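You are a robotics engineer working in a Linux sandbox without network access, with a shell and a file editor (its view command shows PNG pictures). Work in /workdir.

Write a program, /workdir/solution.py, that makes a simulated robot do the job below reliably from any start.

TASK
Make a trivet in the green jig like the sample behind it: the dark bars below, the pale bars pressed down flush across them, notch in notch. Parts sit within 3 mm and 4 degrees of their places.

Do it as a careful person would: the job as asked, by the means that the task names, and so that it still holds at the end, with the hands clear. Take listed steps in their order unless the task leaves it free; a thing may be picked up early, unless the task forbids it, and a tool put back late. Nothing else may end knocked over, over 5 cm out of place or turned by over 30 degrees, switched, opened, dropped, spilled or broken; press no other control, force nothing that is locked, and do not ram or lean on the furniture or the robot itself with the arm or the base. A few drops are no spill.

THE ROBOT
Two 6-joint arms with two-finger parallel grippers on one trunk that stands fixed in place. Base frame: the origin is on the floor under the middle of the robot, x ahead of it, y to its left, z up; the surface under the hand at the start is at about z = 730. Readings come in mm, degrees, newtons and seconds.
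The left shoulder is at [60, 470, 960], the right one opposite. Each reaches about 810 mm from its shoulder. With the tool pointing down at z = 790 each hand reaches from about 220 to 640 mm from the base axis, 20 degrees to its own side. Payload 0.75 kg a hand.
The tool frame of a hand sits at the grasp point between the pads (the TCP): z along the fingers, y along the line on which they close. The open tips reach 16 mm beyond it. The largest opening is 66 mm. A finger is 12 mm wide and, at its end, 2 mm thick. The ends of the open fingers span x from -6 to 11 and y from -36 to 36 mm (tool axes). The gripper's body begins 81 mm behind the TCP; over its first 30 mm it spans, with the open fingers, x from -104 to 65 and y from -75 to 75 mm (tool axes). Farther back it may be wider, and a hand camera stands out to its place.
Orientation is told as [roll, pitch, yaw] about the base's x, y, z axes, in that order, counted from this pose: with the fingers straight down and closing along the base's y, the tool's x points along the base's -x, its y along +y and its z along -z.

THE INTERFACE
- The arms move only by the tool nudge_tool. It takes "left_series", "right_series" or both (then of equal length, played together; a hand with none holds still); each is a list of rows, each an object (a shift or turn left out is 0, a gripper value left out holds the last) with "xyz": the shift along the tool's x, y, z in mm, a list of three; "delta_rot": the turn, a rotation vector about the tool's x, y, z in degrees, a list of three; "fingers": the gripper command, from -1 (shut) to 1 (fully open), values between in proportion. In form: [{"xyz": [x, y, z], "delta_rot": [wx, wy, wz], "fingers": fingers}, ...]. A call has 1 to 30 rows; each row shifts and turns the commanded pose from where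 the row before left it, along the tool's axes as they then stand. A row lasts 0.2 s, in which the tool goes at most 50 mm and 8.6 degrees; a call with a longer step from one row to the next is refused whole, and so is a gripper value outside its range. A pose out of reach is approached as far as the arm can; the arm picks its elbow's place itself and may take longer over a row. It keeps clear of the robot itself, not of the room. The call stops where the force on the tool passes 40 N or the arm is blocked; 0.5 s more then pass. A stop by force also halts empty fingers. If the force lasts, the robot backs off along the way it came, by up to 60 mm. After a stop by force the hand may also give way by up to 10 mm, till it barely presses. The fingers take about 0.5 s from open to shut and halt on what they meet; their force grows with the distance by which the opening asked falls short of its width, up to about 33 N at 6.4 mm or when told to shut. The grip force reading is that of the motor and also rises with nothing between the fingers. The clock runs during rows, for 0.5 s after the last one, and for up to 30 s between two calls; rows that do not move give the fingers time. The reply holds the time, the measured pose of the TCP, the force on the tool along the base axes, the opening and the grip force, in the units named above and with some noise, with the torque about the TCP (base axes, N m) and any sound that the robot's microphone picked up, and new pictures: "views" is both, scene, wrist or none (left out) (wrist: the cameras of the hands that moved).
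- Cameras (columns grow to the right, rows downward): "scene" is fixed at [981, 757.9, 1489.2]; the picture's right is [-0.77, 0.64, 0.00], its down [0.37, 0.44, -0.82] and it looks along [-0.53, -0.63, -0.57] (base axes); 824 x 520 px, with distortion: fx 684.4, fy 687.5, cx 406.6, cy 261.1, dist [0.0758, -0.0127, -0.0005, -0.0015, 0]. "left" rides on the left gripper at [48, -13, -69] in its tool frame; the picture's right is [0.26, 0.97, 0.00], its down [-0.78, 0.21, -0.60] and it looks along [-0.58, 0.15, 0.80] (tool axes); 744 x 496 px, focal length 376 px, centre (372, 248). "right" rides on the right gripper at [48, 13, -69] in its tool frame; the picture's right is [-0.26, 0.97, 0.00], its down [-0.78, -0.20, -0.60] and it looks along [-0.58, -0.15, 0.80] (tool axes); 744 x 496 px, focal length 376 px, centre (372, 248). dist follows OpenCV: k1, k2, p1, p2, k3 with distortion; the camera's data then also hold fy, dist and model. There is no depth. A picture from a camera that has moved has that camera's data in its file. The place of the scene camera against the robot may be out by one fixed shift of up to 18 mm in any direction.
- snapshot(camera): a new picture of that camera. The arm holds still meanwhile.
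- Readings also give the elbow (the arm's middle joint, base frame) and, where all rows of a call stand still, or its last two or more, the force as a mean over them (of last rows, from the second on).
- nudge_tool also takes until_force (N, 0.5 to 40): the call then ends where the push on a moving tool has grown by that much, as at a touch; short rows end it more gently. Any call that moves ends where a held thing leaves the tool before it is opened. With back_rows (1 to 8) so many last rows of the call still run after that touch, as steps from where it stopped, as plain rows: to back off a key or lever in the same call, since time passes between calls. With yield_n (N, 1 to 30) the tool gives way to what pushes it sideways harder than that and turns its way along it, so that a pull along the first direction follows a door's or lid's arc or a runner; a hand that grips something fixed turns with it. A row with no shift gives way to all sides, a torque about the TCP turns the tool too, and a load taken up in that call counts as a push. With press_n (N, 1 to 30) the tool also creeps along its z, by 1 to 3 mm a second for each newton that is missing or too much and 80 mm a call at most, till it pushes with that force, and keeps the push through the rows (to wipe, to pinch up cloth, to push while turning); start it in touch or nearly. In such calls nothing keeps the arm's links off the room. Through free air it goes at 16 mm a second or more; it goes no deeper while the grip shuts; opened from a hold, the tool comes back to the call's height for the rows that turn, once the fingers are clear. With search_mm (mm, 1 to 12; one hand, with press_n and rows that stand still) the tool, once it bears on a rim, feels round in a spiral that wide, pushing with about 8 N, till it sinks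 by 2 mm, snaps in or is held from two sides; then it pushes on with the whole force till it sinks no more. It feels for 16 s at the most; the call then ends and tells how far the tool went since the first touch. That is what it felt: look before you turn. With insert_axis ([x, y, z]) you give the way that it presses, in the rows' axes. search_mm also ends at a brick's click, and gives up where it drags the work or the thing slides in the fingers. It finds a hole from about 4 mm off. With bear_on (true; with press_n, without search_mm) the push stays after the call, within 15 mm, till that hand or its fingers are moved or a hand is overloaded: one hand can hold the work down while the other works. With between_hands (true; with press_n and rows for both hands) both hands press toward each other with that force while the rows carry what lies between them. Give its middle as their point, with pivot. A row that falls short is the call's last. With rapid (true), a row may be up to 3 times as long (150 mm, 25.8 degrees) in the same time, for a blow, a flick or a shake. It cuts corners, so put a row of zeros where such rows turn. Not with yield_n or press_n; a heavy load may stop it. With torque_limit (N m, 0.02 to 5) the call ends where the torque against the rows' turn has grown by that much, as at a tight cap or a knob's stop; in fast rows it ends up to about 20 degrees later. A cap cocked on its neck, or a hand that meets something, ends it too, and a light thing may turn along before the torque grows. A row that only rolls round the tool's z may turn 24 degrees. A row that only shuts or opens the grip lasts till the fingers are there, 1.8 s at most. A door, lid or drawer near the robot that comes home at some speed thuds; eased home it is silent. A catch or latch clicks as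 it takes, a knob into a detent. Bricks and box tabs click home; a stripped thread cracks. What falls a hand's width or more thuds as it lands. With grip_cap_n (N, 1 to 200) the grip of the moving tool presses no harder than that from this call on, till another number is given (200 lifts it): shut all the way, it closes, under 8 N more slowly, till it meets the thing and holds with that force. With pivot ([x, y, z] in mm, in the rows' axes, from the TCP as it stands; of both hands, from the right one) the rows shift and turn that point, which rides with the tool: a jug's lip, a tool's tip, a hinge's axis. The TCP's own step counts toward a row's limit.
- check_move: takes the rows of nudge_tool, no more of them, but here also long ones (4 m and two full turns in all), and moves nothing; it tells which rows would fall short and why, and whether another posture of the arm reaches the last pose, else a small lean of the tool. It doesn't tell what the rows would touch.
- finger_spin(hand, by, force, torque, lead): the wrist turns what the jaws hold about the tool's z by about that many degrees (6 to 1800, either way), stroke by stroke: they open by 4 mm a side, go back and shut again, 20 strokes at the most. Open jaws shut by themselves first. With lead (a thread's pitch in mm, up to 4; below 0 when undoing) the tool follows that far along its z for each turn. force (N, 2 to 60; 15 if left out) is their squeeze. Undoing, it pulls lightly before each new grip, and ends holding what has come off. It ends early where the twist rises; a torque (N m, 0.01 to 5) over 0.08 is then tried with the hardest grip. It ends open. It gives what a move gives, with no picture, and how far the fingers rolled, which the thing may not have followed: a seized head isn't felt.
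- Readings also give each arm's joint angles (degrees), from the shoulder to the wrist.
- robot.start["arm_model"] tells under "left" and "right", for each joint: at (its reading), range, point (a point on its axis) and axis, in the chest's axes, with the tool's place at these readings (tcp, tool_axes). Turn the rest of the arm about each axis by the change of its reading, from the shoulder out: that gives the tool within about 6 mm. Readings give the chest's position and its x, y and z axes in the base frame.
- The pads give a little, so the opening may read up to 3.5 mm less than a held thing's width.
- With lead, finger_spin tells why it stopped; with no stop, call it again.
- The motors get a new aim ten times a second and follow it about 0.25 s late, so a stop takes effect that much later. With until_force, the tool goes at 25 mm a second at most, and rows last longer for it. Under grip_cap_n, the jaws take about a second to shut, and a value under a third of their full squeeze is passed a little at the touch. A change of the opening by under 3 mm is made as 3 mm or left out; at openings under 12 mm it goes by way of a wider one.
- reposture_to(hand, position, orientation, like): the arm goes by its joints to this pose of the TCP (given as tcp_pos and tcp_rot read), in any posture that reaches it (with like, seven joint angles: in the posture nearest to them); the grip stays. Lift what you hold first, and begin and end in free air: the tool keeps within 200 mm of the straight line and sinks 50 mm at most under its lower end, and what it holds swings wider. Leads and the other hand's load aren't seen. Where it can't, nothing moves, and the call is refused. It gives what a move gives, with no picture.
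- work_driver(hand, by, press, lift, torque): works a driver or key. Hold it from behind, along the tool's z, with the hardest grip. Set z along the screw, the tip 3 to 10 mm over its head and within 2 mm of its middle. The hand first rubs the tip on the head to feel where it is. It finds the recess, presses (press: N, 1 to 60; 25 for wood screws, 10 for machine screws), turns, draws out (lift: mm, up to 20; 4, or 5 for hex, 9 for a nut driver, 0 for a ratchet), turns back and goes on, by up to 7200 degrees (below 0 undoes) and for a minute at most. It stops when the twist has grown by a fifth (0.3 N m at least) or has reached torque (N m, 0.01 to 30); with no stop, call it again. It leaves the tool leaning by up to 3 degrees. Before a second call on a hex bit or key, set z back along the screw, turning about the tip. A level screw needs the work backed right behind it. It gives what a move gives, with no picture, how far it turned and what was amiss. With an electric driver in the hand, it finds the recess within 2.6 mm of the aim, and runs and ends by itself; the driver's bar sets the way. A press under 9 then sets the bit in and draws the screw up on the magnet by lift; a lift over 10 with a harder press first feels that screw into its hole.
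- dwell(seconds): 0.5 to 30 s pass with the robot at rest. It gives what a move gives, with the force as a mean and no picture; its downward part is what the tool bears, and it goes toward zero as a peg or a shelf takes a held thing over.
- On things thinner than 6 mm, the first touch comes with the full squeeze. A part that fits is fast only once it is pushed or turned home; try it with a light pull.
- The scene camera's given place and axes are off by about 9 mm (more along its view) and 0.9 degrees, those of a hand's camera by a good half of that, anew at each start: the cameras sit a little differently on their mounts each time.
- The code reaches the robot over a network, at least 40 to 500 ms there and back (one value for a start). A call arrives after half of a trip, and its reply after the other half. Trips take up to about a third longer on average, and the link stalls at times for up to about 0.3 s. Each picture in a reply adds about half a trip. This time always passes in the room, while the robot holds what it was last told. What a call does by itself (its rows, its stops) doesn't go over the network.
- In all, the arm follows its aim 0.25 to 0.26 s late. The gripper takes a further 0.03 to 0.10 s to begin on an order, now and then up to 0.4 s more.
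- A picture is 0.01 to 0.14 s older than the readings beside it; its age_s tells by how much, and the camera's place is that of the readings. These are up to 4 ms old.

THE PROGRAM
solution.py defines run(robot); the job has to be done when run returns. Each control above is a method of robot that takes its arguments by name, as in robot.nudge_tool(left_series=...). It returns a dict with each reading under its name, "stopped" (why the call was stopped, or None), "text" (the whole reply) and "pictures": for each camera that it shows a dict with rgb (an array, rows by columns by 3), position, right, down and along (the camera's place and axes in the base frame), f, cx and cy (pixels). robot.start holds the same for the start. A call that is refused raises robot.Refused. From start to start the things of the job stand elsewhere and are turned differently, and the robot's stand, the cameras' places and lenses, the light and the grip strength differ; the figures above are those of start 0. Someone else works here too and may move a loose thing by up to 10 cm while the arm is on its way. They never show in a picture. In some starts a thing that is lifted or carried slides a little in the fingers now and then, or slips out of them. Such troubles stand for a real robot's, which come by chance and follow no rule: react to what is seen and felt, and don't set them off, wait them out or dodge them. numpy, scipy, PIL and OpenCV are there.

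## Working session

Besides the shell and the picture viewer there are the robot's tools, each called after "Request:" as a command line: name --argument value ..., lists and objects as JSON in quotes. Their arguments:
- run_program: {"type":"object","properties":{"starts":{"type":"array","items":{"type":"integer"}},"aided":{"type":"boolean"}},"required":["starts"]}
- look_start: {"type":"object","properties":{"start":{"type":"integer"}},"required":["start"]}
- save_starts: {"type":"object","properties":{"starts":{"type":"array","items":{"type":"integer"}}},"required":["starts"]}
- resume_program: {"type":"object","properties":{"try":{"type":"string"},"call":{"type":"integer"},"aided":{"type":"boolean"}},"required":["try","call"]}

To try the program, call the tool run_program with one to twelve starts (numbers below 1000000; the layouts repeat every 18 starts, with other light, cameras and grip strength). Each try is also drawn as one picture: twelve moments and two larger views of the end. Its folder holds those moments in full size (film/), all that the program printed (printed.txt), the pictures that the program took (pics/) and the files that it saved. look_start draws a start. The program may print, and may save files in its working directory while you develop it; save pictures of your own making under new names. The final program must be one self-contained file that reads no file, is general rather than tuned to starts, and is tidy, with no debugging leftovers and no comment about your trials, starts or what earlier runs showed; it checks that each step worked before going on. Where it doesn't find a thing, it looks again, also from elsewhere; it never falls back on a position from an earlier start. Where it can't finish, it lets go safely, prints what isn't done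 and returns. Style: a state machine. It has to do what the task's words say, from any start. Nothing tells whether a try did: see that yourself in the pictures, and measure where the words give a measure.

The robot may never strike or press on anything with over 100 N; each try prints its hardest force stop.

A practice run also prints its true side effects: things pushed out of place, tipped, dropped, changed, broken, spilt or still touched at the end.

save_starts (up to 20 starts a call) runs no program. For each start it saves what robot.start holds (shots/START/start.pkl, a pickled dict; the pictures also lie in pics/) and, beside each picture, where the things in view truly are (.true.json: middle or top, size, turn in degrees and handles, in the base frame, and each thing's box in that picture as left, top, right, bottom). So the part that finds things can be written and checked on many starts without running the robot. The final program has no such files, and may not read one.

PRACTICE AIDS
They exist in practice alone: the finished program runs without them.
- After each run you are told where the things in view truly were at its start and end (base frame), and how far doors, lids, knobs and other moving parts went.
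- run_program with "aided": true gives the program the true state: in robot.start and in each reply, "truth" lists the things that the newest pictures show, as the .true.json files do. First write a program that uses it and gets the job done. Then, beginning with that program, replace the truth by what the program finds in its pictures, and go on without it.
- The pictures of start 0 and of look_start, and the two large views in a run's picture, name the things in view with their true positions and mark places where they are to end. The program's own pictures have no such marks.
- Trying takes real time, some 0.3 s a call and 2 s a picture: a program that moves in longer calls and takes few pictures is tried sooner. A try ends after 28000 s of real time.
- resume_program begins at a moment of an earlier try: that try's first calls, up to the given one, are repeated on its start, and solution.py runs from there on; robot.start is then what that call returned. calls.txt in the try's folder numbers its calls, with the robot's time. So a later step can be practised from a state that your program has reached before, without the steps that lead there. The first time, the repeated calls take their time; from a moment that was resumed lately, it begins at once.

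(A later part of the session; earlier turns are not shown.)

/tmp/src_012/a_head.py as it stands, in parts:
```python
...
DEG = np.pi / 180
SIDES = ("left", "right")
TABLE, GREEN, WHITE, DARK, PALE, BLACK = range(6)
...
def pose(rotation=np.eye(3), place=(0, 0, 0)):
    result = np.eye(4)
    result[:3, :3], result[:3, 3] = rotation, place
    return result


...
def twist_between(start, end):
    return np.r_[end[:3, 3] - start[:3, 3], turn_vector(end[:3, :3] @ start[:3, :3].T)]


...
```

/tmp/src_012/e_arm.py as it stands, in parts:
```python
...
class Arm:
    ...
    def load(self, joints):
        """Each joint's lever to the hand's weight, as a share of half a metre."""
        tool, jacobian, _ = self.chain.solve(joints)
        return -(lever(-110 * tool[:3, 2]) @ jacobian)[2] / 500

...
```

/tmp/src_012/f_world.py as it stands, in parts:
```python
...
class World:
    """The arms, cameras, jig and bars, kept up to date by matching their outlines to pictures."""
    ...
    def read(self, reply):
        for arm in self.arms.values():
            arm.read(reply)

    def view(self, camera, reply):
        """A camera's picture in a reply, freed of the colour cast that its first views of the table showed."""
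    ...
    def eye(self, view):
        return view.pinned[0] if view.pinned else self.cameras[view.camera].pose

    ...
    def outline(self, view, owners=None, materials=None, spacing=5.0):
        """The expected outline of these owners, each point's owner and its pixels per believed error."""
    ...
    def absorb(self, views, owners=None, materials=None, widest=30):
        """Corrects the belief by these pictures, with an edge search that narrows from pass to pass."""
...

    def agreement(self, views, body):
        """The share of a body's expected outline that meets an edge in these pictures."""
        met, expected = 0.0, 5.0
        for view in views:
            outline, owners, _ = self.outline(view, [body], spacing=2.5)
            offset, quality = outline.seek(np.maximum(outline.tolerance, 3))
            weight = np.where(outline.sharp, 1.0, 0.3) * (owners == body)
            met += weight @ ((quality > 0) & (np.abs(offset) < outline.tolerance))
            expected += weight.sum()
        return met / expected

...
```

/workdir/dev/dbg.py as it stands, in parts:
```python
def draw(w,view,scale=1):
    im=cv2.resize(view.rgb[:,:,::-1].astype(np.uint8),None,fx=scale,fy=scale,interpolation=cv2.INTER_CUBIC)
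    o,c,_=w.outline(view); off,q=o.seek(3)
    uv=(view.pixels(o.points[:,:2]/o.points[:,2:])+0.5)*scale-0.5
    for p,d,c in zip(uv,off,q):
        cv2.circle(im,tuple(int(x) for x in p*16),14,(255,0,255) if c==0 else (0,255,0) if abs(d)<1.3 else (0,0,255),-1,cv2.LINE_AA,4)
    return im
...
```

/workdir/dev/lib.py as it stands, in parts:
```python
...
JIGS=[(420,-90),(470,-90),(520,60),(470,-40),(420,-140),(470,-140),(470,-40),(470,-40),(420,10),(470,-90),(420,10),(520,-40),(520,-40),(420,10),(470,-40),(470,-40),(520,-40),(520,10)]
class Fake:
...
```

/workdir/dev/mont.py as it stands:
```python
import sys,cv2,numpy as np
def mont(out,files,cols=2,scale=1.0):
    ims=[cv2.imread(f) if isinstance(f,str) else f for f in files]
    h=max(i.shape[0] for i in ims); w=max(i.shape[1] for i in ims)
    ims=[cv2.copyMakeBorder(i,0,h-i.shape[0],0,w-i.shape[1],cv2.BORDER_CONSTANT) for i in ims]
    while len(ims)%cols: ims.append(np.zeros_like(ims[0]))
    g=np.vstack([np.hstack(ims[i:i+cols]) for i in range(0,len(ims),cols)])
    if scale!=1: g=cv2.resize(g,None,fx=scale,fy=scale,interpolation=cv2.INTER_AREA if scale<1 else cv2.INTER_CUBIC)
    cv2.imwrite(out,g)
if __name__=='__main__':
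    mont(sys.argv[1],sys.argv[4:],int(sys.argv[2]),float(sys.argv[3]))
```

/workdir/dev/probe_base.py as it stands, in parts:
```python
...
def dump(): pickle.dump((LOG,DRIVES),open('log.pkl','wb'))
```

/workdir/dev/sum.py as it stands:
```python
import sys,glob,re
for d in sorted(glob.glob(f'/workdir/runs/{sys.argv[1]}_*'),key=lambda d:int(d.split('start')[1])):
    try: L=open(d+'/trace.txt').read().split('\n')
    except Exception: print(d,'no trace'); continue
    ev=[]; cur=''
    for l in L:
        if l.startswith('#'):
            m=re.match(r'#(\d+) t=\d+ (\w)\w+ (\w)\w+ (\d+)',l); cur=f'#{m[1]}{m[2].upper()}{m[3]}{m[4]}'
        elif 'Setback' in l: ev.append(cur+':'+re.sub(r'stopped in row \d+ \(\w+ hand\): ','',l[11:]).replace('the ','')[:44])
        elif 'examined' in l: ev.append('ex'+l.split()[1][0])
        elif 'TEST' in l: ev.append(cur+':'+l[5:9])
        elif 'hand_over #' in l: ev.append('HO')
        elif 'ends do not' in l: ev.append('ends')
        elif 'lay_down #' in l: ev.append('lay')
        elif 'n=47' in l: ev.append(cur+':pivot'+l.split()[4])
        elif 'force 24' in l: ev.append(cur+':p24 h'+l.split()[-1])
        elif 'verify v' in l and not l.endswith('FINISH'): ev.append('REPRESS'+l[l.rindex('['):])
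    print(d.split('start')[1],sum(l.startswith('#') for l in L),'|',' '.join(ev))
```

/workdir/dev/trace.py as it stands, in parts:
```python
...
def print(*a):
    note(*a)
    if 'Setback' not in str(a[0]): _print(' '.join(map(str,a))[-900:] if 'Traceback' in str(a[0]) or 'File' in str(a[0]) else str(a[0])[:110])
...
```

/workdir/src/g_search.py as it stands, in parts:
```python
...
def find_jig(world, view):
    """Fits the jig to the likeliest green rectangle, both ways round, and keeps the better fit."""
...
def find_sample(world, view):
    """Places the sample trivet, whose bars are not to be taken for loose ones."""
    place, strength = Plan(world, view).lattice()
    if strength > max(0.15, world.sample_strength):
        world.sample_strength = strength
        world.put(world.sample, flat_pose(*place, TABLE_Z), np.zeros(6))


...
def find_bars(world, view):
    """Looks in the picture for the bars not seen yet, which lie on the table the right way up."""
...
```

Request:
run_program --starts '[100,101,102,103,104,105,106,107,108,109,110,111]'

```text
start 100: the program ran to its end; ended at 615 s after 359 calls; force stops 0; side effects: none; picture: runs/013_start100/film.png
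truly, at the start (base frame, mm): long trivet bar middle [505.0, 225.0, 739.0], turned 0.0 degrees; medium trivet bar middle [493.0, 182.0, 739.0], turned -1.0 degrees; medium trivet bar middle [469.0, 262.0, 739.0], turned 1.0 degrees; short trivet bar middle [226.0, 242.0, 739.0], turned -93.0 degrees; short trivet bar middle [293.0, 225.0, 739.0], turned -69.0 degrees; long trivet bar middle [496.0, -181.0, 739.0], turned 0.0 degrees; medium trivet bar middle [467.0, -134.0, 739.0], turned 6.0 degrees; medium trivet bar middle [471.0, -284.0, 739.0], turned -6.0 degrees; short trivet bar middle [242.0, -156.0, 739.0], turned -82.0 degrees; short trivet bar middle [319.0, -183.0, 739.0], turned -118.0 degrees; sample trivet middle [690.0, 10.0, 739.0], turned -90.0 degrees
truly, at the end (base frame, mm): long trivet bar middle [420.0, 9.0, 751.0], turned 180.0 degrees; medium trivet bar middle [419.0, -29.0, 751.0], turned 0.0 degrees; medium trivet bar middle [420.0, 47.0, 751.0], turned 0.0 degrees; short trivet bar middle [420.0, -66.0, 751.0], turned 0.0 degrees; short trivet bar middle [420.0, 85.0, 751.0], turned 0.0 degrees; long trivet bar middle [420.0, 9.0, 751.0], turned 90.0 degrees; medium trivet bar middle [458.0, 9.0, 751.0], turned 90.0 degrees; medium trivet bar middle [382.0, 9.0, 751.0], turned 90.0 degrees; short trivet bar middle [495.0, 9.0, 751.0], turned -90.0 degrees; short trivet bar middle [344.0, 9.0, 751.0], turned -90.0 degrees
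setbacks 1 calls 360 clock 614.6 real 1082 cpu 49

start 101: the program ran to its end; ended at 706 s after 379 calls; force stops 0; side effects: none; picture: runs/013_start101/film.png
truly, at the start (base frame, mm): long trivet bar middle [617.0, 163.0, 739.0], turned -7.0 degrees; medium trivet bar middle [579.0, 94.0, 739.0], turned 0.0 degrees; medium trivet bar middle [556.0, 255.0, 739.0], turned 15.0 degrees; short trivet bar middle [357.0, 189.0, 739.0], turned 71.0 degrees; short trivet bar middle [422.0, 168.0, 739.0], turned -88.0 degrees; long trivet bar middle [608.0, -255.0, 739.0], turned -3.0 degrees; medium trivet bar middle [576.0, -199.0, 739.0], turned 0.0 degrees; medium trivet bar middle [526.0, -340.0, 739.0], turned 0.0 degrees; short trivet bar middle [356.0, -245.0, 739.0], turned -93.0 degrees; short trivet bar middle [399.0, -296.0, 739.0], turned -93.0 degrees
truly, at the end (base frame, mm): long trivet bar middle [519.0, -41.0, 751.0], turned 0.0 degrees; medium trivet bar middle [519.0, -79.0, 751.0], turned 0.0 degrees; medium trivet bar middle [519.0, -3.0, 751.0], turned 0.0 degrees; short trivet bar middle [519.0, -117.0, 751.0], turned 0.0 degrees; short trivet bar middle [520.0, 35.0, 751.0], turned 0.0 degrees; long trivet bar middle [519.0, -40.0, 751.0], turned 90.0 degrees; medium trivet bar middle [558.0, -40.0, 751.0], turned 90.0 degrees; medium trivet bar middle [481.0, -40.0, 751.0], turned -90.0 degrees; short trivet bar middle [444.0, -40.0, 751.0], turned -90.0 degrees; short trivet bar middle [595.0, -41.0, 751.0], turned 90.0 degrees; tea light middle [610.0, 447.0, 738.0], turned -90.0 degrees; burner cup middle [610.0, 525.0, 739.0], turned -90.0 degrees
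setbacks 0 calls 380 clock 706.0 real 1176 cpu 49

start 102: the program ran to its end; ended at 879 s after 476 calls; force stops 1, the hardest at 40 N; side effects: none; picture: runs/013_start102/film.png
truly, at the start (base frame, mm): long trivet bar middle [612.0, 154.0, 739.0], turned 0.0 degrees; medium trivet bar middle [588.0, 114.0, 739.0], turned 5.0 degrees; medium trivet bar middle [582.0, 190.0, 739.0], turned -4.0 degrees; short trivet bar middle [345.0, 197.0, 739.0], turned -105.0 degrees; short trivet bar middle [448.0, 220.0, 739.0], turned -99.0 degrees; long trivet bar middle [624.0, -250.0, 739.0], turned 6.0 degrees; medium trivet bar middle [582.0, -187.0, 739.0], turned 4.0 degrees; medium trivet bar middle [601.0, -326.0, 739.0], turned -8.0 degrees; short trivet bar middle [351.0, -178.0, 739.0], turned -99.0 degrees; short trivet bar middle [436.0, -286.0, 739.0], turned -71.0 degrees; tea light middle [610.0, 447.0, 738.0], turned -90.0 degrees
truly, at the end (base frame, mm): long trivet bar middle [519.0, -40.0, 751.0], turned -180.0 degrees; medium trivet bar middle [520.0, -3.0, 751.0], turned 0.0 degrees; medium trivet bar middle [519.0, -78.0, 751.0], turned -180.0 degrees; short trivet bar middle [519.0, -117.0, 751.0], turned 180.0 degrees; short trivet bar middle [520.0, 36.0, 751.0], turned 0.0 degrees; long trivet bar middle [520.0, -40.0, 751.0], turned 90.0 degrees; medium trivet bar middle [558.0, -40.0, 751.0], turned 90.0 degrees; medium trivet bar middle [482.0, -40.0, 751.0], turned -90.0 degrees; short trivet bar middle [595.0, -41.0, 751.0], turned -90.0 degrees; short trivet bar middle [444.0, -41.0, 751.0], turned -90.0 degrees; tea light middle [610.0, 447.0, 738.0], turned -90.0 degrees
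setbacks 2 calls 477 clock 878.9 real 1448 cpu 73

start 103: the program ran to its end; ended at 575 s after 342 calls; force stops 0; side effects: none; picture: runs/013_start103/film.png
truly, at the start (base frame, mm): long trivet bar middle [527.0, 218.0, 739.0], turned 3.0 degrees; medium trivet bar middle [504.0, 177.0, 739.0], turned -3.0 degrees; medium trivet bar middle [433.0, 291.0, 739.0], turned 10.0 degrees; short trivet bar middle [256.0, 223.0, 739.0], turned -95.0 degrees; short trivet bar middle [304.0, 227.0, 739.0], turned -85.0 degrees; long trivet bar middle [494.0, -205.0, 739.0], turned 2.0 degrees; medium trivet bar middle [471.0, -125.0, 739.0], turned 0.0 degrees; medium trivet bar middle [505.0, -262.0, 739.0], turned -10.0 degrees; short trivet bar middle [260.0, -247.0, 739.0], turned -72.0 degrees; short trivet bar middle [358.0, -248.0, 739.0], turned -95.0 degrees; sample sign middle [690.0, 205.0, 750.0], turned -90.0 degrees; tea light middle [510.0, 497.0, 738.0], turned -90.0 degrees; sample trivet middle [690.0, 10.0, 739.0], turned -90.0 degrees; burner cup middle [510.0, 575.0, 739.0], turned -90.0 degrees; fondue pot middle [670.0, 535.0, 765.0], turned 0.0 degrees
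truly, at the end (base frame, mm): long trivet bar middle [420.0, 9.0, 751.0], turned 0.0 degrees; medium trivet bar middle [420.0, -29.0, 751.0], turned 0.0 degrees; medium trivet bar middle [420.0, 47.0, 751.0], turned 0.0 degrees; short trivet bar middle [420.0, -66.0, 751.0], turned 0.0 degrees; short trivet bar middle [420.0, 85.0, 751.0], turned 0.0 degrees; long trivet bar middle [420.0, 10.0, 751.0], turned 90.0 degrees; medium trivet bar middle [458.0, 10.0, 751.0], turned 90.0 degrees; medium trivet bar middle [382.0, 9.0, 751.0], turned 90.0 degrees; short trivet bar middle [496.0, 9.0, 751.0], turned -90.0 degrees; short trivet bar middle [344.0, 9.0, 751.0], turned -90.0 degrees; tea light middle [510.0, 497.0, 738.0], turned -90.0 degrees; burner cup middle [510.0, 575.0, 739.0], turned -90.0 degrees; fondue pot middle [670.0, 535.0, 765.0], turned 0.0 degrees; fork holder middle [590.0, 660.0, 773.0], turned 0.0 degrees
setbacks 0 calls 343 clock 575.3 real 1000 cpu 41

start 104: the program ran to its end; ended at 720 s after 364 calls; force stops 0; side effects: none; picture: runs/013_start104/film.png
truly, at the start (base frame, mm): long trivet bar middle [512.0, 173.0, 739.0], turned 4.0 degrees; medium trivet bar middle [540.0, 117.0, 739.0], turned 0.0 degrees; medium trivet bar middle [489.0, 211.0, 739.0], turned 0.0 degrees; short trivet bar middle [308.0, 198.0, 739.0], turned -105.0 degrees; short trivet bar middle [366.0, 188.0, 739.0], turned -89.0 degrees; long trivet bar middle [544.0, -241.0, 739.0], turned 1.0 degrees; medium trivet bar middle [528.0, -201.0, 739.0], turned -3.0 degrees; medium trivet bar middle [509.0, -329.0, 739.0], turned 6.0 degrees; short trivet bar middle [319.0, -208.0, 739.0], turned -85.0 degrees; short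 trivet bar middle [368.0, -266.0, 739.0], turned -104.0 degrees; tea light middle [560.0, 447.0, 738.0], turned -90.0 degrees
truly, at the end (base frame, mm): long trivet bar middle [470.0, -40.0, 751.0], turned 0.0 degrees; medium trivet bar middle [470.0, -2.0, 751.0], turned 0.0 degrees; medium trivet bar middle [470.0, -78.0, 751.0], turned 180.0 degrees; short trivet bar middle [470.0, -116.0, 751.0], turned -180.0 degrees; short trivet bar middle [469.0, 36.0, 751.0], turned 0.0 degrees; long trivet bar middle [470.0, -40.0, 751.0], turned 90.0 degrees; medium trivet bar middle [508.0, -40.0, 751.0], turned 90.0 degrees; medium trivet bar middle [432.0, -40.0, 751.0], turned 90.0 degrees; short trivet bar middle [545.0, -41.0, 751.0], turned 90.0 degrees; short trivet bar middle [393.0, -40.0, 751.0], turned -90.0 degrees; tea light middle [560.0, 447.0, 738.0], turned -90.0 degrees; fondue fork middle [574.0, 610.0, 818.0], turned -90.0 degrees; burner cup middle [560.0, 525.0, 739.0], turned -90.0 degrees; fondue fork middle [618.0, 610.0, 818.0], turned -90.0 degrees; fondue fork middle [662.0, 610.0, 818.0], turned -90.0 degrees; fork holder middle [640.0, 610.0, 773.0], turned 0.0 degrees
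setbacks 0 calls 365 clock 719.5 real 1182 cpu 48

start 105: the program ran to its end; ended at 702 s after 355 calls; force stops 0; side effects: none; picture: runs/013_start105/film.png
truly, at the start (base frame, mm): long trivet bar middle [506.0, 161.0, 739.0], turned 2.0 degrees; medium trivet bar middle [483.0, 104.0, 739.0], turned 0.0 degrees; medium trivet bar middle [554.0, 250.0, 739.0], turned 23.0 degrees; short trivet bar middle [320.0, 164.0, 739.0], turned -81.0 degrees; short trivet bar middle [360.0, 170.0, 739.0], turned -90.0 degrees; long trivet bar middle [535.0, -256.0, 739.0], turned 0.0 degrees; medium trivet bar middle [486.0, -201.0, 739.0], turned 14.0 degrees; medium trivet bar middle [547.0, -332.0, 739.0], turned -7.0 degrees; short trivet bar middle [310.0, -153.0, 739.0], turned -75.0 degrees; short trivet bar middle [358.0, -293.0, 739.0], turned -96.0 degrees
truly, at the end (base frame, mm): long trivet bar middle [469.0, -41.0, 751.0], turned 0.0 degrees; medium trivet bar middle [470.0, -3.0, 751.0], turned 0.0 degrees; medium trivet bar middle [469.0, -79.0, 751.0], turned 180.0 degrees; short trivet bar middle [470.0, 36.0, 751.0], turned 0.0 degrees; short trivet bar middle [469.0, -116.0, 751.0], turned 180.0 degrees; long trivet bar middle [470.0, -40.0, 751.0], turned 90.0 degrees; medium trivet bar middle [432.0, -40.0, 751.0], turned 90.0 degrees; medium trivet bar middle [507.0, -41.0, 751.0], turned 90.0 degrees; short trivet bar middle [545.0, -41.0, 751.0], turned 90.0 degrees; short trivet bar middle [394.0, -40.0, 751.0], turned -90.0 degrees; fondue fork middle [574.0, 610.0, 818.0], turned -90.0 degrees; tea light middle [560.0, 447.0, 738.0], turned -90.0 degrees; burner cup middle [560.0, 525.0, 739.0],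 turned -90.0 degrees; fondue fork middle [618.0, 610.0, 818.0], turned -90.0 degrees; fondue fork middle [662.0, 610.0, 818.0], turned -90.0 degrees; fork holder middle [640.0, 610.0, 773.0], turned 0.0 degrees
setbacks 0 calls 356 clock 702.0 real 1154 cpu 52

start 106: the program ran to its end; ended at 729 s after 391 calls; force stops 0; side effects: none; picture: runs/013_start106/film.png
truly, at the start (base frame, mm): long trivet bar middle [545.0, 163.0, 739.0], turned -3.0 degrees; medium trivet bar middle [568.0, 113.0, 739.0], turned 1.0 degrees; medium trivet bar middle [589.0, 237.0, 739.0], turned -24.0 degrees; short trivet bar middle [340.0, 194.0, 739.0], turned -99.0 degrees; short trivet bar middle [390.0, 161.0, 739.0], turned -96.0 degrees; long trivet bar middle [563.0, -240.0, 739.0], turned -2.0 degrees; medium trivet bar middle [556.0, -181.0, 739.0], turned -1.0 degrees; medium trivet bar middle [555.0, -319.0, 739.0], turned -13.0 degrees; short trivet bar middle [375.0, -232.0, 739.0], turned -95.0 degrees; short trivet bar middle [425.0, -280.0, 739.0], turned -96.0 degrees; tea light middle [610.0, 447.0, 738.0], turned -90.0 degrees
truly, at the end (base frame, mm): long trivet bar middle [519.0, -40.0, 751.0], turned 180.0 degrees; medium trivet bar middle [520.0, -2.0, 751.0], turned 0.0 degrees; medium trivet bar middle [519.0, -78.0, 751.0], turned 180.0 degrees; short trivet bar middle [520.0, -116.0, 751.0], turned -180.0 degrees; short trivet bar middle [520.0, 36.0, 751.0], turned 0.0 degrees; long trivet bar middle [520.0, -40.0, 751.0], turned 90.0 degrees; medium trivet bar middle [558.0, -40.0, 751.0], turned 90.0 degrees; medium trivet bar middle [481.0, -40.0, 751.0], turned 90.0 degrees; short trivet bar middle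 [444.0, -40.0, 751.0], turned -90.0 degrees; short trivet bar middle [595.0, -41.0, 751.0], turned -90.0 degrees; tea light middle [610.0, 447.0, 738.0], turned -90.0 degrees
setbacks 0 calls 392 clock 729.2 real 1205 cpu 50

start 107: the program ran to its end; ended at 3831 s after 880 calls; force stops 17, the hardest at 51 N; side effects: none; picture: runs/013_start107/film.png
truly, at the start (base frame, mm): long trivet bar middle [597.0, 210.0, 739.0], turned 5.0 degrees; medium trivet bar middle [578.0, 171.0, 739.0], turned 0.0 degrees; medium trivet bar middle [602.0, 298.0, 739.0], turned 19.0 degrees; short trivet bar middle [351.0, 178.0, 739.0], turned -96.0 degrees; short trivet bar middle [404.0, 229.0, 739.0], turned -96.0 degrees; long trivet bar middle [578.0, -195.0, 739.0], turned 5.0 degrees; medium trivet bar middle [550.0, -134.0, 739.0], turned 0.0 degrees; medium trivet bar middle [563.0, -244.0, 739.0], turned -7.0 degrees; short trivet bar middle [323.0, -181.0, 739.0], turned -90.0 degrees; short trivet bar middle [385.0, -204.0, 739.0], turned -115.0 degrees; tea light middle [610.0, 497.0, 738.0], turned -90.0 degrees; sample sign middle [790.0, 205.0, 750.0], turned -90.0 degrees; burner cup middle [610.0, 575.0, 739.0], turned -90.0 degrees
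truly, at the end (base frame, mm): long trivet bar middle [597.0, 210.0, 739.0], turned 5.0 degrees; medium trivet bar middle [436.0, 222.0, 739.0], turned 36.0 degrees; medium trivet bar middle [418.0, 287.0, 737.0], turned 19.0 degrees; short trivet bar middle [374.0, 64.0, 739.0], turned -91.0 degrees; short trivet bar middle [425.0, 258.0, 739.0], turned 30.0 degrees; long trivet bar middle [578.0, -195.0, 739.0], turned 5.0 degrees; medium trivet bar middle [550.0, -134.0, 739.0], turned 0.0 degrees; medium trivet bar middle [563.0, -244.0, 739.0], turned -7.0 degrees; short trivet bar middle [323.0, -181.0, 739.0], turned -90.0 degrees; short trivet bar middle [385.0, -204.0, 739.0], turned -115.0 degrees; tea light middle [610.0, 497.0, 738.0], turned -90.0 degrees; burner cup middle [610.0, 575.0, 739.0], turned -90.0 degrees; fondue fork middle [624.0, 660.0, 818.0], turned -90.0 degrees; fondue fork middle [668.0, 660.0, 818.0], turned -90.0 degrees
Not done: the dark 124 mm bar is not in its place.
Not done: the dark 190 mm bar is not in its place.
Not done: the dark 218 mm bar is not in its place.
Not done: the dark 190 mm bar is not in its place.
Not done: the dark 124 mm bar is not in its place.
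Not done: the pale 124 mm bar is not in its place.
Not done: the pale 190 mm bar is not in its place.
Not done: the pale 218 mm bar is not in its place.
Not done: the pale 190 mm bar is not in its place.
Not done: the pale 124 mm bar is not in its place.
setbacks 32 calls 881 clock 3831.4 real 5516 cpu 1017

start 108: the program ran to its end; ended at 772 s after 374 calls; force stops 0; side effects: none; picture: runs/013_start108/film.png
truly, at the start (base frame, mm): long trivet bar middle [484.0, 120.0, 739.0], turned -4.0 degrees; medium trivet bar middle [549.0, 51.0, 739.0], turned 0.0 degrees; medium trivet bar middle [524.0, 180.0, 739.0], turned 12.0 degrees; short trivet bar middle [245.0, 53.0, 739.0], turned -95.0 degrees; short trivet bar middle [295.0, 142.0, 739.0], turned -93.0 degrees; long trivet bar middle [478.0, -305.0, 739.0], turned -2.0 degrees; medium trivet bar middle [538.0, -258.0, 739.0], turned 175.0 degrees; medium trivet bar middle [488.0, -369.0, 739.0], turned -2.0 degrees; short trivet bar middle [262.0, -335.0, 739.0], turned -81.0 degrees; short trivet bar middle [321.0, -344.0, 739.0], turned -101.0 degrees; sample trivet middle [690.0, -90.0, 739.0], turned -90.0 degrees; sample sign middle [690.0, 105.0, 750.0], turned -90.0 degrees; tea light middle [510.0, 397.0, 738.0], turned -90.0 degrees
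truly, at the end (base frame, mm): long trivet bar middle [420.0, -90.0, 751.0], turned 0.0 degrees; medium trivet bar middle [420.0, -128.0, 751.0], turned 180.0 degrees; medium trivet bar middle [420.0, -52.0, 751.0], turned 0.0 degrees; short trivet bar middle [420.0, -166.0, 751.0], turned 0.0 degrees; short trivet bar middle [420.0, -14.0, 751.0], turned 180.0 degrees; long trivet bar middle [420.0, -90.0, 751.0], turned 90.0 degrees; medium trivet bar middle [382.0, -90.0, 751.0], turned -90.0 degrees; medium trivet bar middle [458.0, -90.0, 751.0], turned 90.0 degrees; short trivet bar middle [496.0, -91.0, 751.0], turned -90.0 degrees; short trivet bar middle [344.0, -90.0, 751.0], turned 90.0 degrees; fondue fork middle [524.0, 560.0, 818.0], turned -90.0 degrees; tea light middle [510.0, 397.0, 738.0], turned -90.0 degrees; burner cup middle [510.0, 475.0, 739.0], turned -90.0 degrees; fork holder middle [590.0, 560.0, 773.0], turned 0.0 degrees; fondue pot middle [670.0, 435.0, 765.0], turned 0.0 degrees
setbacks 0 calls 375 clock 771.4 real 1238 cpu 57

start 109: the program ran to its end; ended at 679 s after 371 calls; force stops 0; side effects: none; picture: runs/013_start109/film.png
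truly, at the start (base frame, mm): long trivet bar middle [554.0, 111.0, 739.0], turned -1.0 degrees; medium trivet bar middle [524.0, 55.0, 739.0], turned 4.0 degrees; medium trivet bar middle [547.0, 181.0, 739.0], turned -10.0 degrees; short trivet bar middle [297.0, 38.0, 739.0], turned -100.0 degrees; short trivet bar middle [370.0, 160.0, 739.0], turned -90.0 degrees; long trivet bar middle [537.0, -286.0, 739.0], turned -1.0 degrees; medium trivet bar middle [540.0, -236.0, 739.0], turned 4.0 degrees; medium trivet bar middle [594.0, -362.0, 739.0], turned 1.0 degrees; short trivet bar middle [309.0, -245.0, 739.0], turned -78.0 degrees; short trivet bar middle [385.0, -303.0, 739.0], turned 95.0 degrees
truly, at the end (base frame, mm): long trivet bar middle [469.0, -90.0, 751.0], turned -180.0 degrees; medium trivet bar middle [469.0, -52.0, 751.0], turned 0.0 degrees; medium trivet bar middle [469.0, -128.0, 751.0], turned 180.0 degrees; short trivet bar middle [470.0, -166.0, 751.0], turned -180.0 degrees; short trivet bar middle [470.0, -14.0, 751.0], turned 0.0 degrees; long trivet bar middle [470.0, -90.0, 751.0], turned 90.0 degrees; medium trivet bar middle [508.0, -90.0, 751.0], turned 90.0 degrees; medium trivet bar middle [432.0, -90.0, 751.0], turned 90.0 degrees; short trivet bar middle [394.0, -90.0, 751.0], turned -90.0 degrees; short trivet bar middle [545.0, -90.0, 751.0], turned 90.0 degrees; burner cup middle [560.0, 475.0, 739.0], turned -90.0 degrees; tea light middle [560.0, 397.0, 738.0], turned -90.0 degrees
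setbacks 0 calls 372 clock 679.4 real 1118 cpu 48

start 110: the program ran to its end; ended at 916 s after 432 calls; force stops 0; side effects: none; picture: runs/013_start110/film.png
truly, at the start (base frame, mm): long trivet bar middle [607.0, 272.0, 739.0], turned 1.0 degrees; medium trivet bar middle [558.0, 226.0, 739.0], turned 1.0 degrees; medium trivet bar middle [536.0, 354.0, 739.0], turned -32.0 degrees; short trivet bar middle [377.0, 257.0, 739.0], turned -93.0 degrees; short trivet bar middle [422.0, 279.0, 739.0], turned -93.0 degrees; long trivet bar middle [561.0, -154.0, 739.0], turned -4.0 degrees; medium trivet bar middle [557.0, -101.0, 739.0], turned -8.0 degrees; medium trivet bar middle [605.0, -212.0, 739.0], turned -3.0 degrees; short trivet bar middle [335.0, -126.0, 739.0], turned -95.0 degrees; short trivet bar middle [397.0, -156.0, 739.0], turned -69.0 degrees; tea light middle [610.0, 547.0, 738.0], turned -90.0 degrees; burner cup middle [610.0, 625.0, 739.0], turned -90.0 degrees; fondue fork middle [624.0, 710.0, 818.0], turned -90.0 degrees; fondue fork middle [668.0, 710.0, 818.0], turned -90.0 degrees; fondue pot middle [770.0, 585.0, 765.0], turned 0.0 degrees; sample sign middle [790.0, 255.0, 750.0], turned -90.0 degrees
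truly, at the end (base frame, mm): long trivet bar middle [520.0, 60.0, 751.0], turned 0.0 degrees; medium trivet bar middle [520.0, 22.0, 751.0], turned 0.0 degrees; medium trivet bar middle [520.0, 98.0, 751.0], turned 0.0 degrees; short trivet bar middle [520.0, 136.0, 751.0], turned 0.0 degrees; short trivet bar middle [520.0, -16.0, 751.0], turned -180.0 degrees; long trivet bar middle [520.0, 60.0, 751.0], turned 90.0 degrees; medium trivet bar middle [482.0, 60.0, 751.0], turned 90.0 degrees; medium trivet bar middle [558.0, 60.0, 751.0], turned -90.0 degrees; short trivet bar middle [444.0, 60.0, 751.0], turned -90.0 degrees; short trivet bar middle [596.0, 60.0, 751.0], turned -90.0 degrees; tea light middle [610.0, 547.0, 738.0], turned -90.0 degrees
setbacks 1 calls 433 clock 916.2 real 1484 cpu 86

start 111: the program ran to its end; ended at 747 s after 378 calls; force stops 0; side effects: none; picture: runs/013_start111/film.png
truly, at the start (base frame, mm): long trivet bar middle [534.0, 150.0, 739.0], turned 1.0 degrees; medium trivet bar middle [495.0, 107.0, 739.0], turned 2.0 degrees; medium trivet bar middle [610.0, 231.0, 739.0], turned -27.0 degrees; short trivet bar middle [293.0, 98.0, 739.0], turned -74.0 degrees; short trivet bar middle [361.0, 218.0, 739.0], turned -87.0 degrees; long trivet bar middle [501.0, -240.0, 739.0], turned -1.0 degrees; medium trivet bar middle [561.0, -189.0, 739.0], turned 3.0 degrees; medium trivet bar middle [526.0, -283.0, 739.0], turned -2.0 degrees; short trivet bar middle [315.0, -228.0, 739.0], turned -91.0 degrees; short trivet bar middle [369.0, -254.0, 739.0], turned -89.0 degrees; sample trivet middle [740.0, -40.0, 739.0], turned -90.0 degrees
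truly, at the end (base frame, mm): long trivet bar middle [470.0, -41.0, 751.0], turned 0.0 degrees; medium trivet bar middle [470.0, -3.0, 751.0], turned 0.0 degrees; medium trivet bar middle [470.0, -79.0, 751.0], turned 180.0 degrees; short trivet bar middle [470.0, 35.0, 751.0], turned 0.0 degrees; short trivet bar middle [470.0, -117.0, 751.0], turned 180.0 degrees; long trivet bar middle [470.0, -41.0, 751.0], turned 90.0 degrees; medium trivet bar middle [508.0, -41.0, 751.0], turned 90.0 degrees; medium trivet bar middle [432.0, -41.0, 751.0], turned 90.0 degrees; short trivet bar middle [394.0, -41.0, 751.0], turned -90.0 degrees; short trivet bar middle [546.0, -41.0, 751.0], turned 90.0 degrees; fondue fork middle [574.0, 610.0, 818.0], turned -90.0 degrees; tea light middle [560.0, 447.0, 738.0], turned -90.0 degrees; burner cup middle [560.0, 525.0, 739.0], turned -90.0 degrees; fondue fork middle [618.0, 610.0, 818.0], turned -90.0 degrees; fondue fork middle [662.0, 610.0, 818.0], turned -90.0 degrees; fork holder middle [640.0, 610.0, 773.0], turned 0.0 degrees
setbacks 0 calls 379 clock 746.5 real 1223 cpu 52
```

```bash
cd /workdir; dev/py dev/sum.py 013 | cut -c1-420; head -60 runs/013_start107/trace.txt | cut -c1-230
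```

```text
100 11 | exT #273Rp190:INSERT: bar rests on rim
101 11 | lay #158Rd190:pivot0.00
102 16 | lay lay exT #184Rd218:pivot0.00 #184Rd218:p24 h2.2 #184Rd218:p24 h2.0 #184Rd218:p24 h2.2 #234Rp124:CARRY: bar has slipped out #234Rp124:RECOVER: held thing left tool; commanded pos exT HO lay lay
103 11 | exT
104 12 | exT lay
105 11 | #107Rd124:pivot0.00 lay
106 12 | lay lay
107 11 | #14Ld124:pivot0.00 #14Ld124:INSERT: bar has moved in fingers #14Ld124:pivot0.00 lay exT #37Ld124:pivot0.00 #37Ld124:INSERT: bar rests on rim #37Ld124:pivot0.00 #37Ld124:pivot0.00 #37Ld124:INSERT: bar has moved in fingers #37Ld124:pivot0.00 #37Ld124:pivot0.00 #37Ld124:INSERT: bar has moved in fingers #37Ld124:pivot0.00 lay REPRESS[] -> CHOOSE exT exT #80Ld124:pivot0.00 #80Ld124:INSERT: bar rests on rim #80Ld1
108 13 | #43Rd124:pivot0.00 lay lay ends exT
109 13 | exT lay lay
110 14 | #72Ld218:pivot0.82 #72Ld218:pivot0.00 #72Ld218:pivot0.85 exT lay #289Lp124:INSERT: bar has moved in fingers lay exT lay
111 13 | exT lay lay
   find v1 right [('d190', [557.0, 188.0, 739.0]), ('d218', [575.0, 228.0, 739.0]), ('p190', [545.0, -230.0, 739.0])]
   find v2 right [('p218', [563.0, -181.0, 739.0]), ('p190', [542.0, -119.0, 739.0])]
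   find v3 right []
   find v4 right []
   find v5 left []
   find v6 left [('d190', [588.0, 295.0, 739.0])]
   find v7 left []
   find v8 left [('d124', [385.0, 236.0, 739.0]), ('d124', [333.0, 187.0, 739.0])]
jig [504.1  21.  742. ] t 55.8
   find v9 scene [('p124', [373.0, -196.0, 739.0]), ('p124', [311.0, -174.0, 739.0])]
   search #14 -> CHOOSE
#14 t=0 left dark 124 mm bar [333.7 187.2 739. ] -> 4 cost 0.1 tilt -0 off -20 roll 0 lean 0
   fit v10 approach n=2 0.94  bar [-0.1 -0.5  0. ] [-0. -0. -0.] tool [-2.5  3.3 -2.9] op 50.0
     hover #16 [-0.3 -0.5 34. ]
   fit v11 approach n=2 0.93  bar [ 0.4 -0.5  0. ] [-0. -0. -0.] tool [-0.8  0.5 -2.7] op 50.0
     creep #17 [-0.2  1.1 15. ]
     creep #18 [-0.9  0.   6.3]
     creep #19 [-1.2 -1.   0.3]
     creep #20 [-1.2 -1.1  0.1]
     creep #21 [-0.2 -0.3 -0.4]
   fit v12 carry n=3 0.92  bar [-0.7  0.2 -3.7] [ 0.6 -0.1 -0.2] tool [-0.1  0.8 -0.5] op 13.3
   fit v13 insert n=3 0.00 (0.21) bar [0. 0. 0.] [0. 0. 0.] tool [0. 0. 0.] op 13.3
   fit v14 insert n=47 0.00 (0.21) bar [0. 0. 0.] [0. 0. 0.] tool [0. 0. 0.] op 13.3
   stopped in insert the bar has moved in the fingers
Setback in INSERT: the bar has moved in the fingers
   recover #25 -> CARRY
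   fit v15 carry n=3 0.00 (0.21) bar [0. 0. 0.] [0. 0. 0.] tool [0. 0. 0.] op 13.3
   fit v16 carry n=47 0.00 (0.21) bar [0. 0. 0.] [0. 0. 0.] tool [0. 0. 0.] op 13.3
   fit v17 lay_down n=3 0.92  bar [ 0.1  0.  -0.1] [ 0.1  0.1 -0. ] tool [ 0.4  1.4 -3.6] op 13.3
     hover #27 z ends [756.9 755.8] [-5.   7.8  2.9]
     creep #28 z ends [746.5 746.1] [-6.2  8.7  3.6]
     creep #29 z ends [742.  741.8] [-7.3  9.7  5.6]
     push #30 z ends [741.8 741.1] [ 2.2 -2.3  6.4]
   lay_down #30 -> RELEASE
     push #31 z ends [743.4 741.9] [-1.2  1.7 -0.7]
   inspect ('table', False) -> CHOOSE
   find v18 left []
   examine d124 at [336.   8. 739.] [ 0.  0. 90.]
   fit v19 search n=18 0.98  bar [1.6 0.4 0.6] [ 0.3 -0.7 -0.2] tool [0. 0. 0.] op 66.0
   fit v20 search n=12 0.98  bar [0. 0. 0.] [ 0.  -0.7 -0. ] tool [0. 0. 0.] op 66.0
   examined True [337.6   8.4 739.6] [-1. -0. 90.]
   search #37 -> CHOOSE
#37 t=123 left dark 124 mm bar [338.2   8.5 739. ] -> 4 cost 0.1 tilt -0 off -20 roll 0 lean 0
   fit v21 approach n=2 0.94  bar [0.2 0.4 0. ] [0.  0.  0.2] tool [ 0.4  2.7 -2.4] op 50.0
     hover #39 [-1.1 -2.8 33.8]
   fit v22 approach n=2 0.92  bar [-0.1 -0.2  0. ] [-0. -0. -0.] tool [-0.7  0.2 -1.4] op 50.0
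     creep #40 [ 2.  -0.  16.3]
     creep #41 [ 0.2 -0.7  5.6]
     creep #42 [ 0.1 -0.4  0.4]
   fit v23 carry n=3 0.92  bar [-1.9  0.1 -1.5] [ 0.7  1.  -0.1] tool [ 0.1  1.  -0.9] op 13.3
   fit v24 insert n=3 0.55  bar [ 0.  -0.   0.1] [ 0.3  0.2 -0.1] tool [-1.   1.1  1.1] op 13.3
   fit v25 insert n=47 0.00 (0.55) bar [0. 0. 0.] [0. 0. 0.] tool [0. 0. 0.] op 13.3
     hover #46 along 2.6 across 0.2/-0.6 h 40.3/37.3
   fit v26 insert n=3 0.90  bar [-0.   0.   0.2] [ 0.1  0.1 -0.1] tool [-0.3  0.1 -0.3] op 13.3
     hover #47 along 0.8 across 0.8/0.6 h 23.3/21.6
   fit v27 insert n=3 0.88  bar [-0.  0. -0.] [0.1 0.  0. ] tool [-0.1 -0.1 -0.1] op 13.3
     creep #48 along 0.6 across 0.2/0.0 h 16.8/15.6
     creep #49 along 0.0 across 0.3/0.1 h 13.6/12.9
     creep #50 along 1.7 across -1.0/-1.1 h 12.3/11.3
     push #51 along 1.7 across -1.1/-1.2 h 12.3/11.3 F [-1.8  3.6  9.7] 4
```

```bash
cd /workdir; dev/py dev/mont.py pics/m.png 4 0.5 runs/013_start107/v00*.jpg runs/013_start107/v01[0-6]*.jpg
```

```text
(no output)
```

View /workdir/pics/m.png

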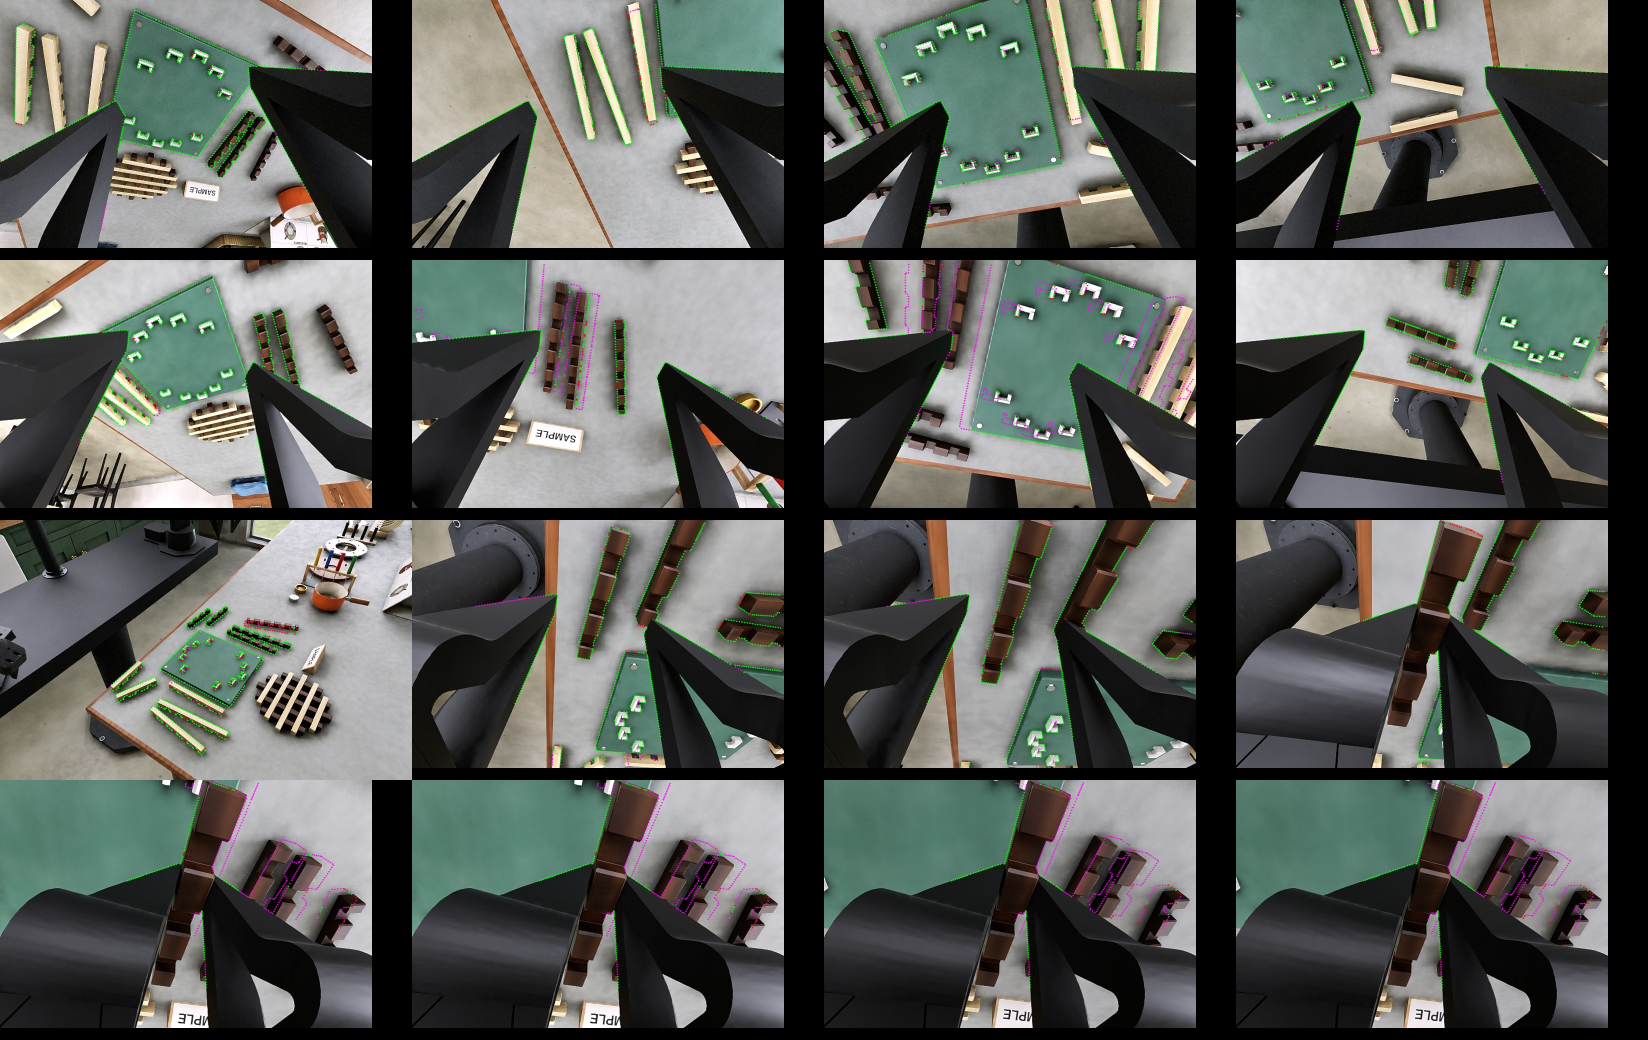

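```bash
cd /workdir; cat > dev/sv_prep.py <<'EOF'
# caches the survey replies of each run
from lib import *
import os
os.makedirs('/tmp/sv',exist_ok=True)
for d in sorted(glob.glob('/workdir/runs/01[0-9]_*')+glob.glob('/workdir/runs/02[0-9]_*')):
    run=d.split('/')[-1]
    if os.path.exists(f'/tmp/sv/{run}.pkl') or not os.path.exists(d+'/log.pkl'): continue
    LOG,_=pickle.load(open(d+'/log.pkl','rb')); out=[]; n=0
    for i,e in enumerate(LOG):
        out.append(e); n+= i>0 and bool(e[2].get('pictures'))
        if n>=16: break
    pickle.dump(out,open(f'/tmp/sv/{run}.pkl','wb'))
EOF
dev/py dev/sv_prep.py; ls /tmp/sv | wc -l; for d in runs/013_* runs/010_*; do echo -n "$(basename $d) "; grep -m1 "^jig" $d/trace.txt; done | awk '{split($1,a,"start"); print $1,a[2]%18,$3,$4,$5,$6}' | tr '\n' ';'
```

```text
30
013_start100 10 [421.8 6.6 742. ];013_start101 11 [520. -36.8 742. ];013_start102 12 [519.9 -39.3 742. ];013_start103 13 [420.8 11.6 742. ];013_start104 14 [469.1 -39. 742. ];013_start105 15 [471.7 -39.1 742. ];013_start106 16 [516.7 -39. 742. ];013_start107 17 [504.1 21. 742. ];013_start108 0 [424.3 -91.7 742. ];013_start109 1 [466.7 -94.4 742. ];013_start110 2 [520.4 64.7 742. ];013_start111 3 [464.5 -37.7 742. ];010_start38 2 [520.9 63.1 742. ];010_start39 3 [464.6 -39.1 742. ];010_start40 4 [ 421.4 -142.3 742.;010_start42 6 [469.2 -40.9 742. ];010_start43 7 [466.1 -40. 742. ];010_start46 10 [420.6 6.6 742. ];010_start47 11 [519.1 -35.9 742. ];010_start48 12 [519.3 -38.5 742. ];010_start49 13 [419.7 9.2 742. ];010_start50 14 [468.5 -36.7 742. ];010_start51 15 [473.8 -42. 742. ];010_start52 16 [515.5 -38.1 742. ];
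```

```bash
cd /workdir; python3 - <<'EOF'
def sub(f,a,b):
    s=open(f).read(); assert s.count(a)==1,(f,a,s.count(a)); open(f,'w').write(s.replace(a,b))
f='src/f_world.py'
sub(f,'''    def agreement(self, views, body):
        """The share of a body's expected outline that meets an edge in these pictures."""
''','''    def agreement(self, views, *bodies):
        """The share of these bodies' expected outline that meets an edge in these pictures."""
''')
sub(f,'''self.outline(view, [body], spacing=2.5)''','''self.outline(view, bodies, spacing=2.5)''')
sub(f,'''* (owners == body)''','''* np.array([owner in bodies for owner in owners], bool)''')
EOF
cat > dev/sv.py <<'EOF'
from lib import *
import multiprocessing as mp, os
def load(run):
    LOG=pickle.load(open(f'/tmp/sv/{run}.pkl','rb'))
    for n,k,r in LOG:
        for p in r.get('pictures',{}).values():
            if p['rgb'].ndim<3: p['rgb']=cv2.imdecode(p['rgb'],1)
    return LOG
def old(w,v,arm,n):
    if n==0:
        w.absorb([v],[arm],None,50); w.absorb([v],[w.jig],[GREEN],100)
    w.absorb([v],None,None,40); return True
def jigfirst(w,v,arm,n):
    if n==0: w.absorb([v],[arm],None,50)
    w.absorb([v],[w.jig],[GREEN],100)
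    w.absorb([v],None,None,40); return True
def new(w,v,arm,n): return w.register(v,n==0)
def one(a):
    run,seed,method,order=a
    LOG=load(run); w=World(Fake(LOG[0][2])); rng=np.random.default_rng(seed*1000+int(run.split('start')[1]))
    if seed:
        for arm in w.arms.values(): arm.offsets.value=rng.normal(size=6)*np.array([1,1,1,3,3,3])*DEG*0.7
    pics=[r for n,k,r in LOG[1:] if r.get('pictures')]
    v=w.view('scene',pics[0]) if 'scene' in pics[0]['pictures'] else None
    if v is None or not find_jig(w,v): return run,seed,'nojig'
    find_sample(w,v); out=[]
    for side in SIDES[::-1]:
        arm=w.arms[side]; mine=[r for r in pics[1:9] if side in r['pictures']][:4]
        for n,i in enumerate(order):
            if i>=len(mine): continue
            w.read(mine[i]); v=w.view(side,mine[i])
            if globals()[method](w,v,arm,n):
                ag=w.agreement([v],w.jig,*w.bars)
                find_sample(w,v); find_bars(w,v); w.absorb([v])
            else: ag=-1
            out.append(ag)
            if os.environ.get('DRAW'): cv2.imwrite(f'/workdir/pics/sv_{side}{n}.jpg',draw(w,v))
    err=w.jig.pose[:2,3]-JIGS[int(run.split('start')[1])%18]
    return run,seed,np.array(out),err,sum(b.known for b in w.bars)
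if __name__=='__main__':
    method,order,seeds=sys.argv[1],[int(c) for c in sys.argv[2]],eval(sys.argv[3])
    runs=sys.argv[4:] or sorted(f[:-4] for f in os.listdir('/tmp/sv'))
    with mp.Pool(2) as p: R=p.map(one,[(r,s,method,order) for s in seeds for r in runs],1)
    for r in R:
        if len(r)==3 or r[2].min()<0.7 or len(runs)<4: print(*r)
    G=[r for r in R if len(r)>3]
    print(method,order,'n',len(G),'bad',sum(r[2].min()<0.6 for r in G),'rms jig err %.1f'%np.sqrt(np.mean([r[3]@r[3] for r in G])),'found %.2f'%np.mean([r[4] for r in G]),'mean ag %.3f'%np.mean([r[2].mean() for r in G]))
EOF
time dev/py dev/sv.py old 0123 "[0,1]"
```

```text
013_start107 0 [0.94 0.94 0.9  0.87 0.91 0.23 0.25 0.88] [-15.86  11.05] 8
013_start109 0 [0.9  0.95 0.9  0.85 0.94 0.64 0.92 0.92] [-3.27 -4.38] 10
013_start107 1 [0.94 0.94 0.92 0.89 0.94 0.06 0.25 0.93] [-9.93  8.75] 7
013_start109 1 [0.9  0.94 0.9  0.85 0.94 0.66 0.92 0.92] [-5.   -2.45] 10
old [0, 1, 2, 3] n 60 bad 2 rms jig err 5.1 found 9.30 mean ag 0.909
real	7m12.295s
user	13m57.706s
sys	0m8.646s
```

```bash
cd /workdir; dev/py dev/sv.py jigfirst 0123 "[0]" 013_start107 013_start109;  dev/py dev/sv.py jigfirst 0213 "[0]" 013_start107 013_start109; cat > dev/sv2.py <<'EOF'
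from sv import *
run=sys.argv[1]; LOG=load(run); w=World(Fake(LOG[0][2]))
pics=[r for n,k,r in LOG[1:] if r.get('pictures')]
v=w.view('scene',pics[0]); find_jig(w,v); print('scene jig',w.jig.pose[:3,3])
for side in SIDES[::-1]:
    arm=w.arms[side]; mine=[r for r in pics[1:9] if side in r['pictures']][:4]
    for n,r in enumerate(mine):
        w.read(r); v=w.view(side,r); cv2.imwrite(f'/workdir/pics/sv_{side}{n}.jpg',draw(w,v)); e0=w.eye(v)
        o,_,Jc=w.outline(v,[w.jig]); sd=np.sqrt((Jc@w.belief.covariance*Jc).sum(1))
        jigfirst(w,v,arm,n); d=twist_between(e0,w.eye(v))
        print(side,n,'sd px %.1f'%np.median(sd),'moved',d[:3],d[3:]/DEG,'ag %.2f'%w.agreement([v],w.jig,*w.bars),'off',arm.offsets.value/DEG,'jig',w.jig.pose[:2,3])
        find_bars(w,v); w.absorb([v])
EOF
dev/py dev/sv2.py 013_start107
```

```text
013_start107 0 [0.94 0.94 0.9  0.91 0.9  0.24 0.1  0.75] [-16.72  11.32] 7
013_start109 0 [0.9  0.95 0.89 0.85 0.94 0.64 0.92 0.93] [-3.09 -4.24] 10
jigfirst [0, 1, 2, 3] n 2 bad 1 rms jig err 14.8 found 8.50 mean ag 0.794
013_start107 0 [0.94 0.89 0.94 0.88 0.89 0.11 0.22 0.75] [-15.96  12.32] 8
013_start109 0 [0.9  0.85 0.95 0.86 0.94 0.9  0.84 0.92] [-3.65 -4.45] 10
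jigfirst [0, 2, 1, 3] n 2 bad 1 rms jig err 14.8 found 9.00 mean ag 0.800
scene jig [515.34  36.52 742.  ]
right 0 sd px 37.3 moved [-9.82  4.45  6.06] [ 1.12  5.58 -0.82] ag 0.94 off [-0.12 -0.1  -0.12  5.03  2.32 -0.2 ] jig [498.95  26.65]
right 1 sd px 2.6 moved [ 0.43 -1.04 -0.84] [-0.14  0.17  0.17] ag 0.94 off [-0.26 -0.17 -0.08  4.93  2.61 -0.47] jig [499.72  25.02]
right 2 sd px 3.1 moved [-1.2   0.76 -0.62] [-0.01 -0.44 -0.01] ag 0.88 off [-0.31 -0.15 -0.11  4.75  2.4  -0.62] jig [501.64  25.02]
right 3 sd px 2.8 moved [-0.97 -0.65 -1.28] [-0.04 -0.03  0.06] ag 0.88 off [-0.33 -0.28  0.11  4.71  2.29 -0.72] jig [501.78  24.63]
left 0 sd px 31.1 moved [-20.7    2.52   8.5 ] [-0.05 -1.58  0.68] ag 0.89 off [ 1.91 -2.5   2.35 -1.42 -0.04  2.45] jig [504.12  22.49]
left 1 sd px 2.9 moved [-1.05 -1.71  0.57] [-0.27  0.01 -0.06] ag 0.24 off [ 2.05 -2.65  2.65 -1.31 -0.37  2.54] jig [503.22  22.87]
left 2 sd px 3.2 moved [ 0.46 -1.7  -6.92] [ 0.06  0.2  -0.08] ag 0.20 off [ 1.99 -2.96  2.52 -1.2  -0.7   2.35] jig [504.6   22.22]
left 3 sd px 2.5 moved [-1.21  5.9   0.47] [ 0.29 -0.15  0.27] ag 0.76 off [ 2.04 -3.43  2.68 -1.36 -0.56  2.61] jig [504.14  21.86]
```

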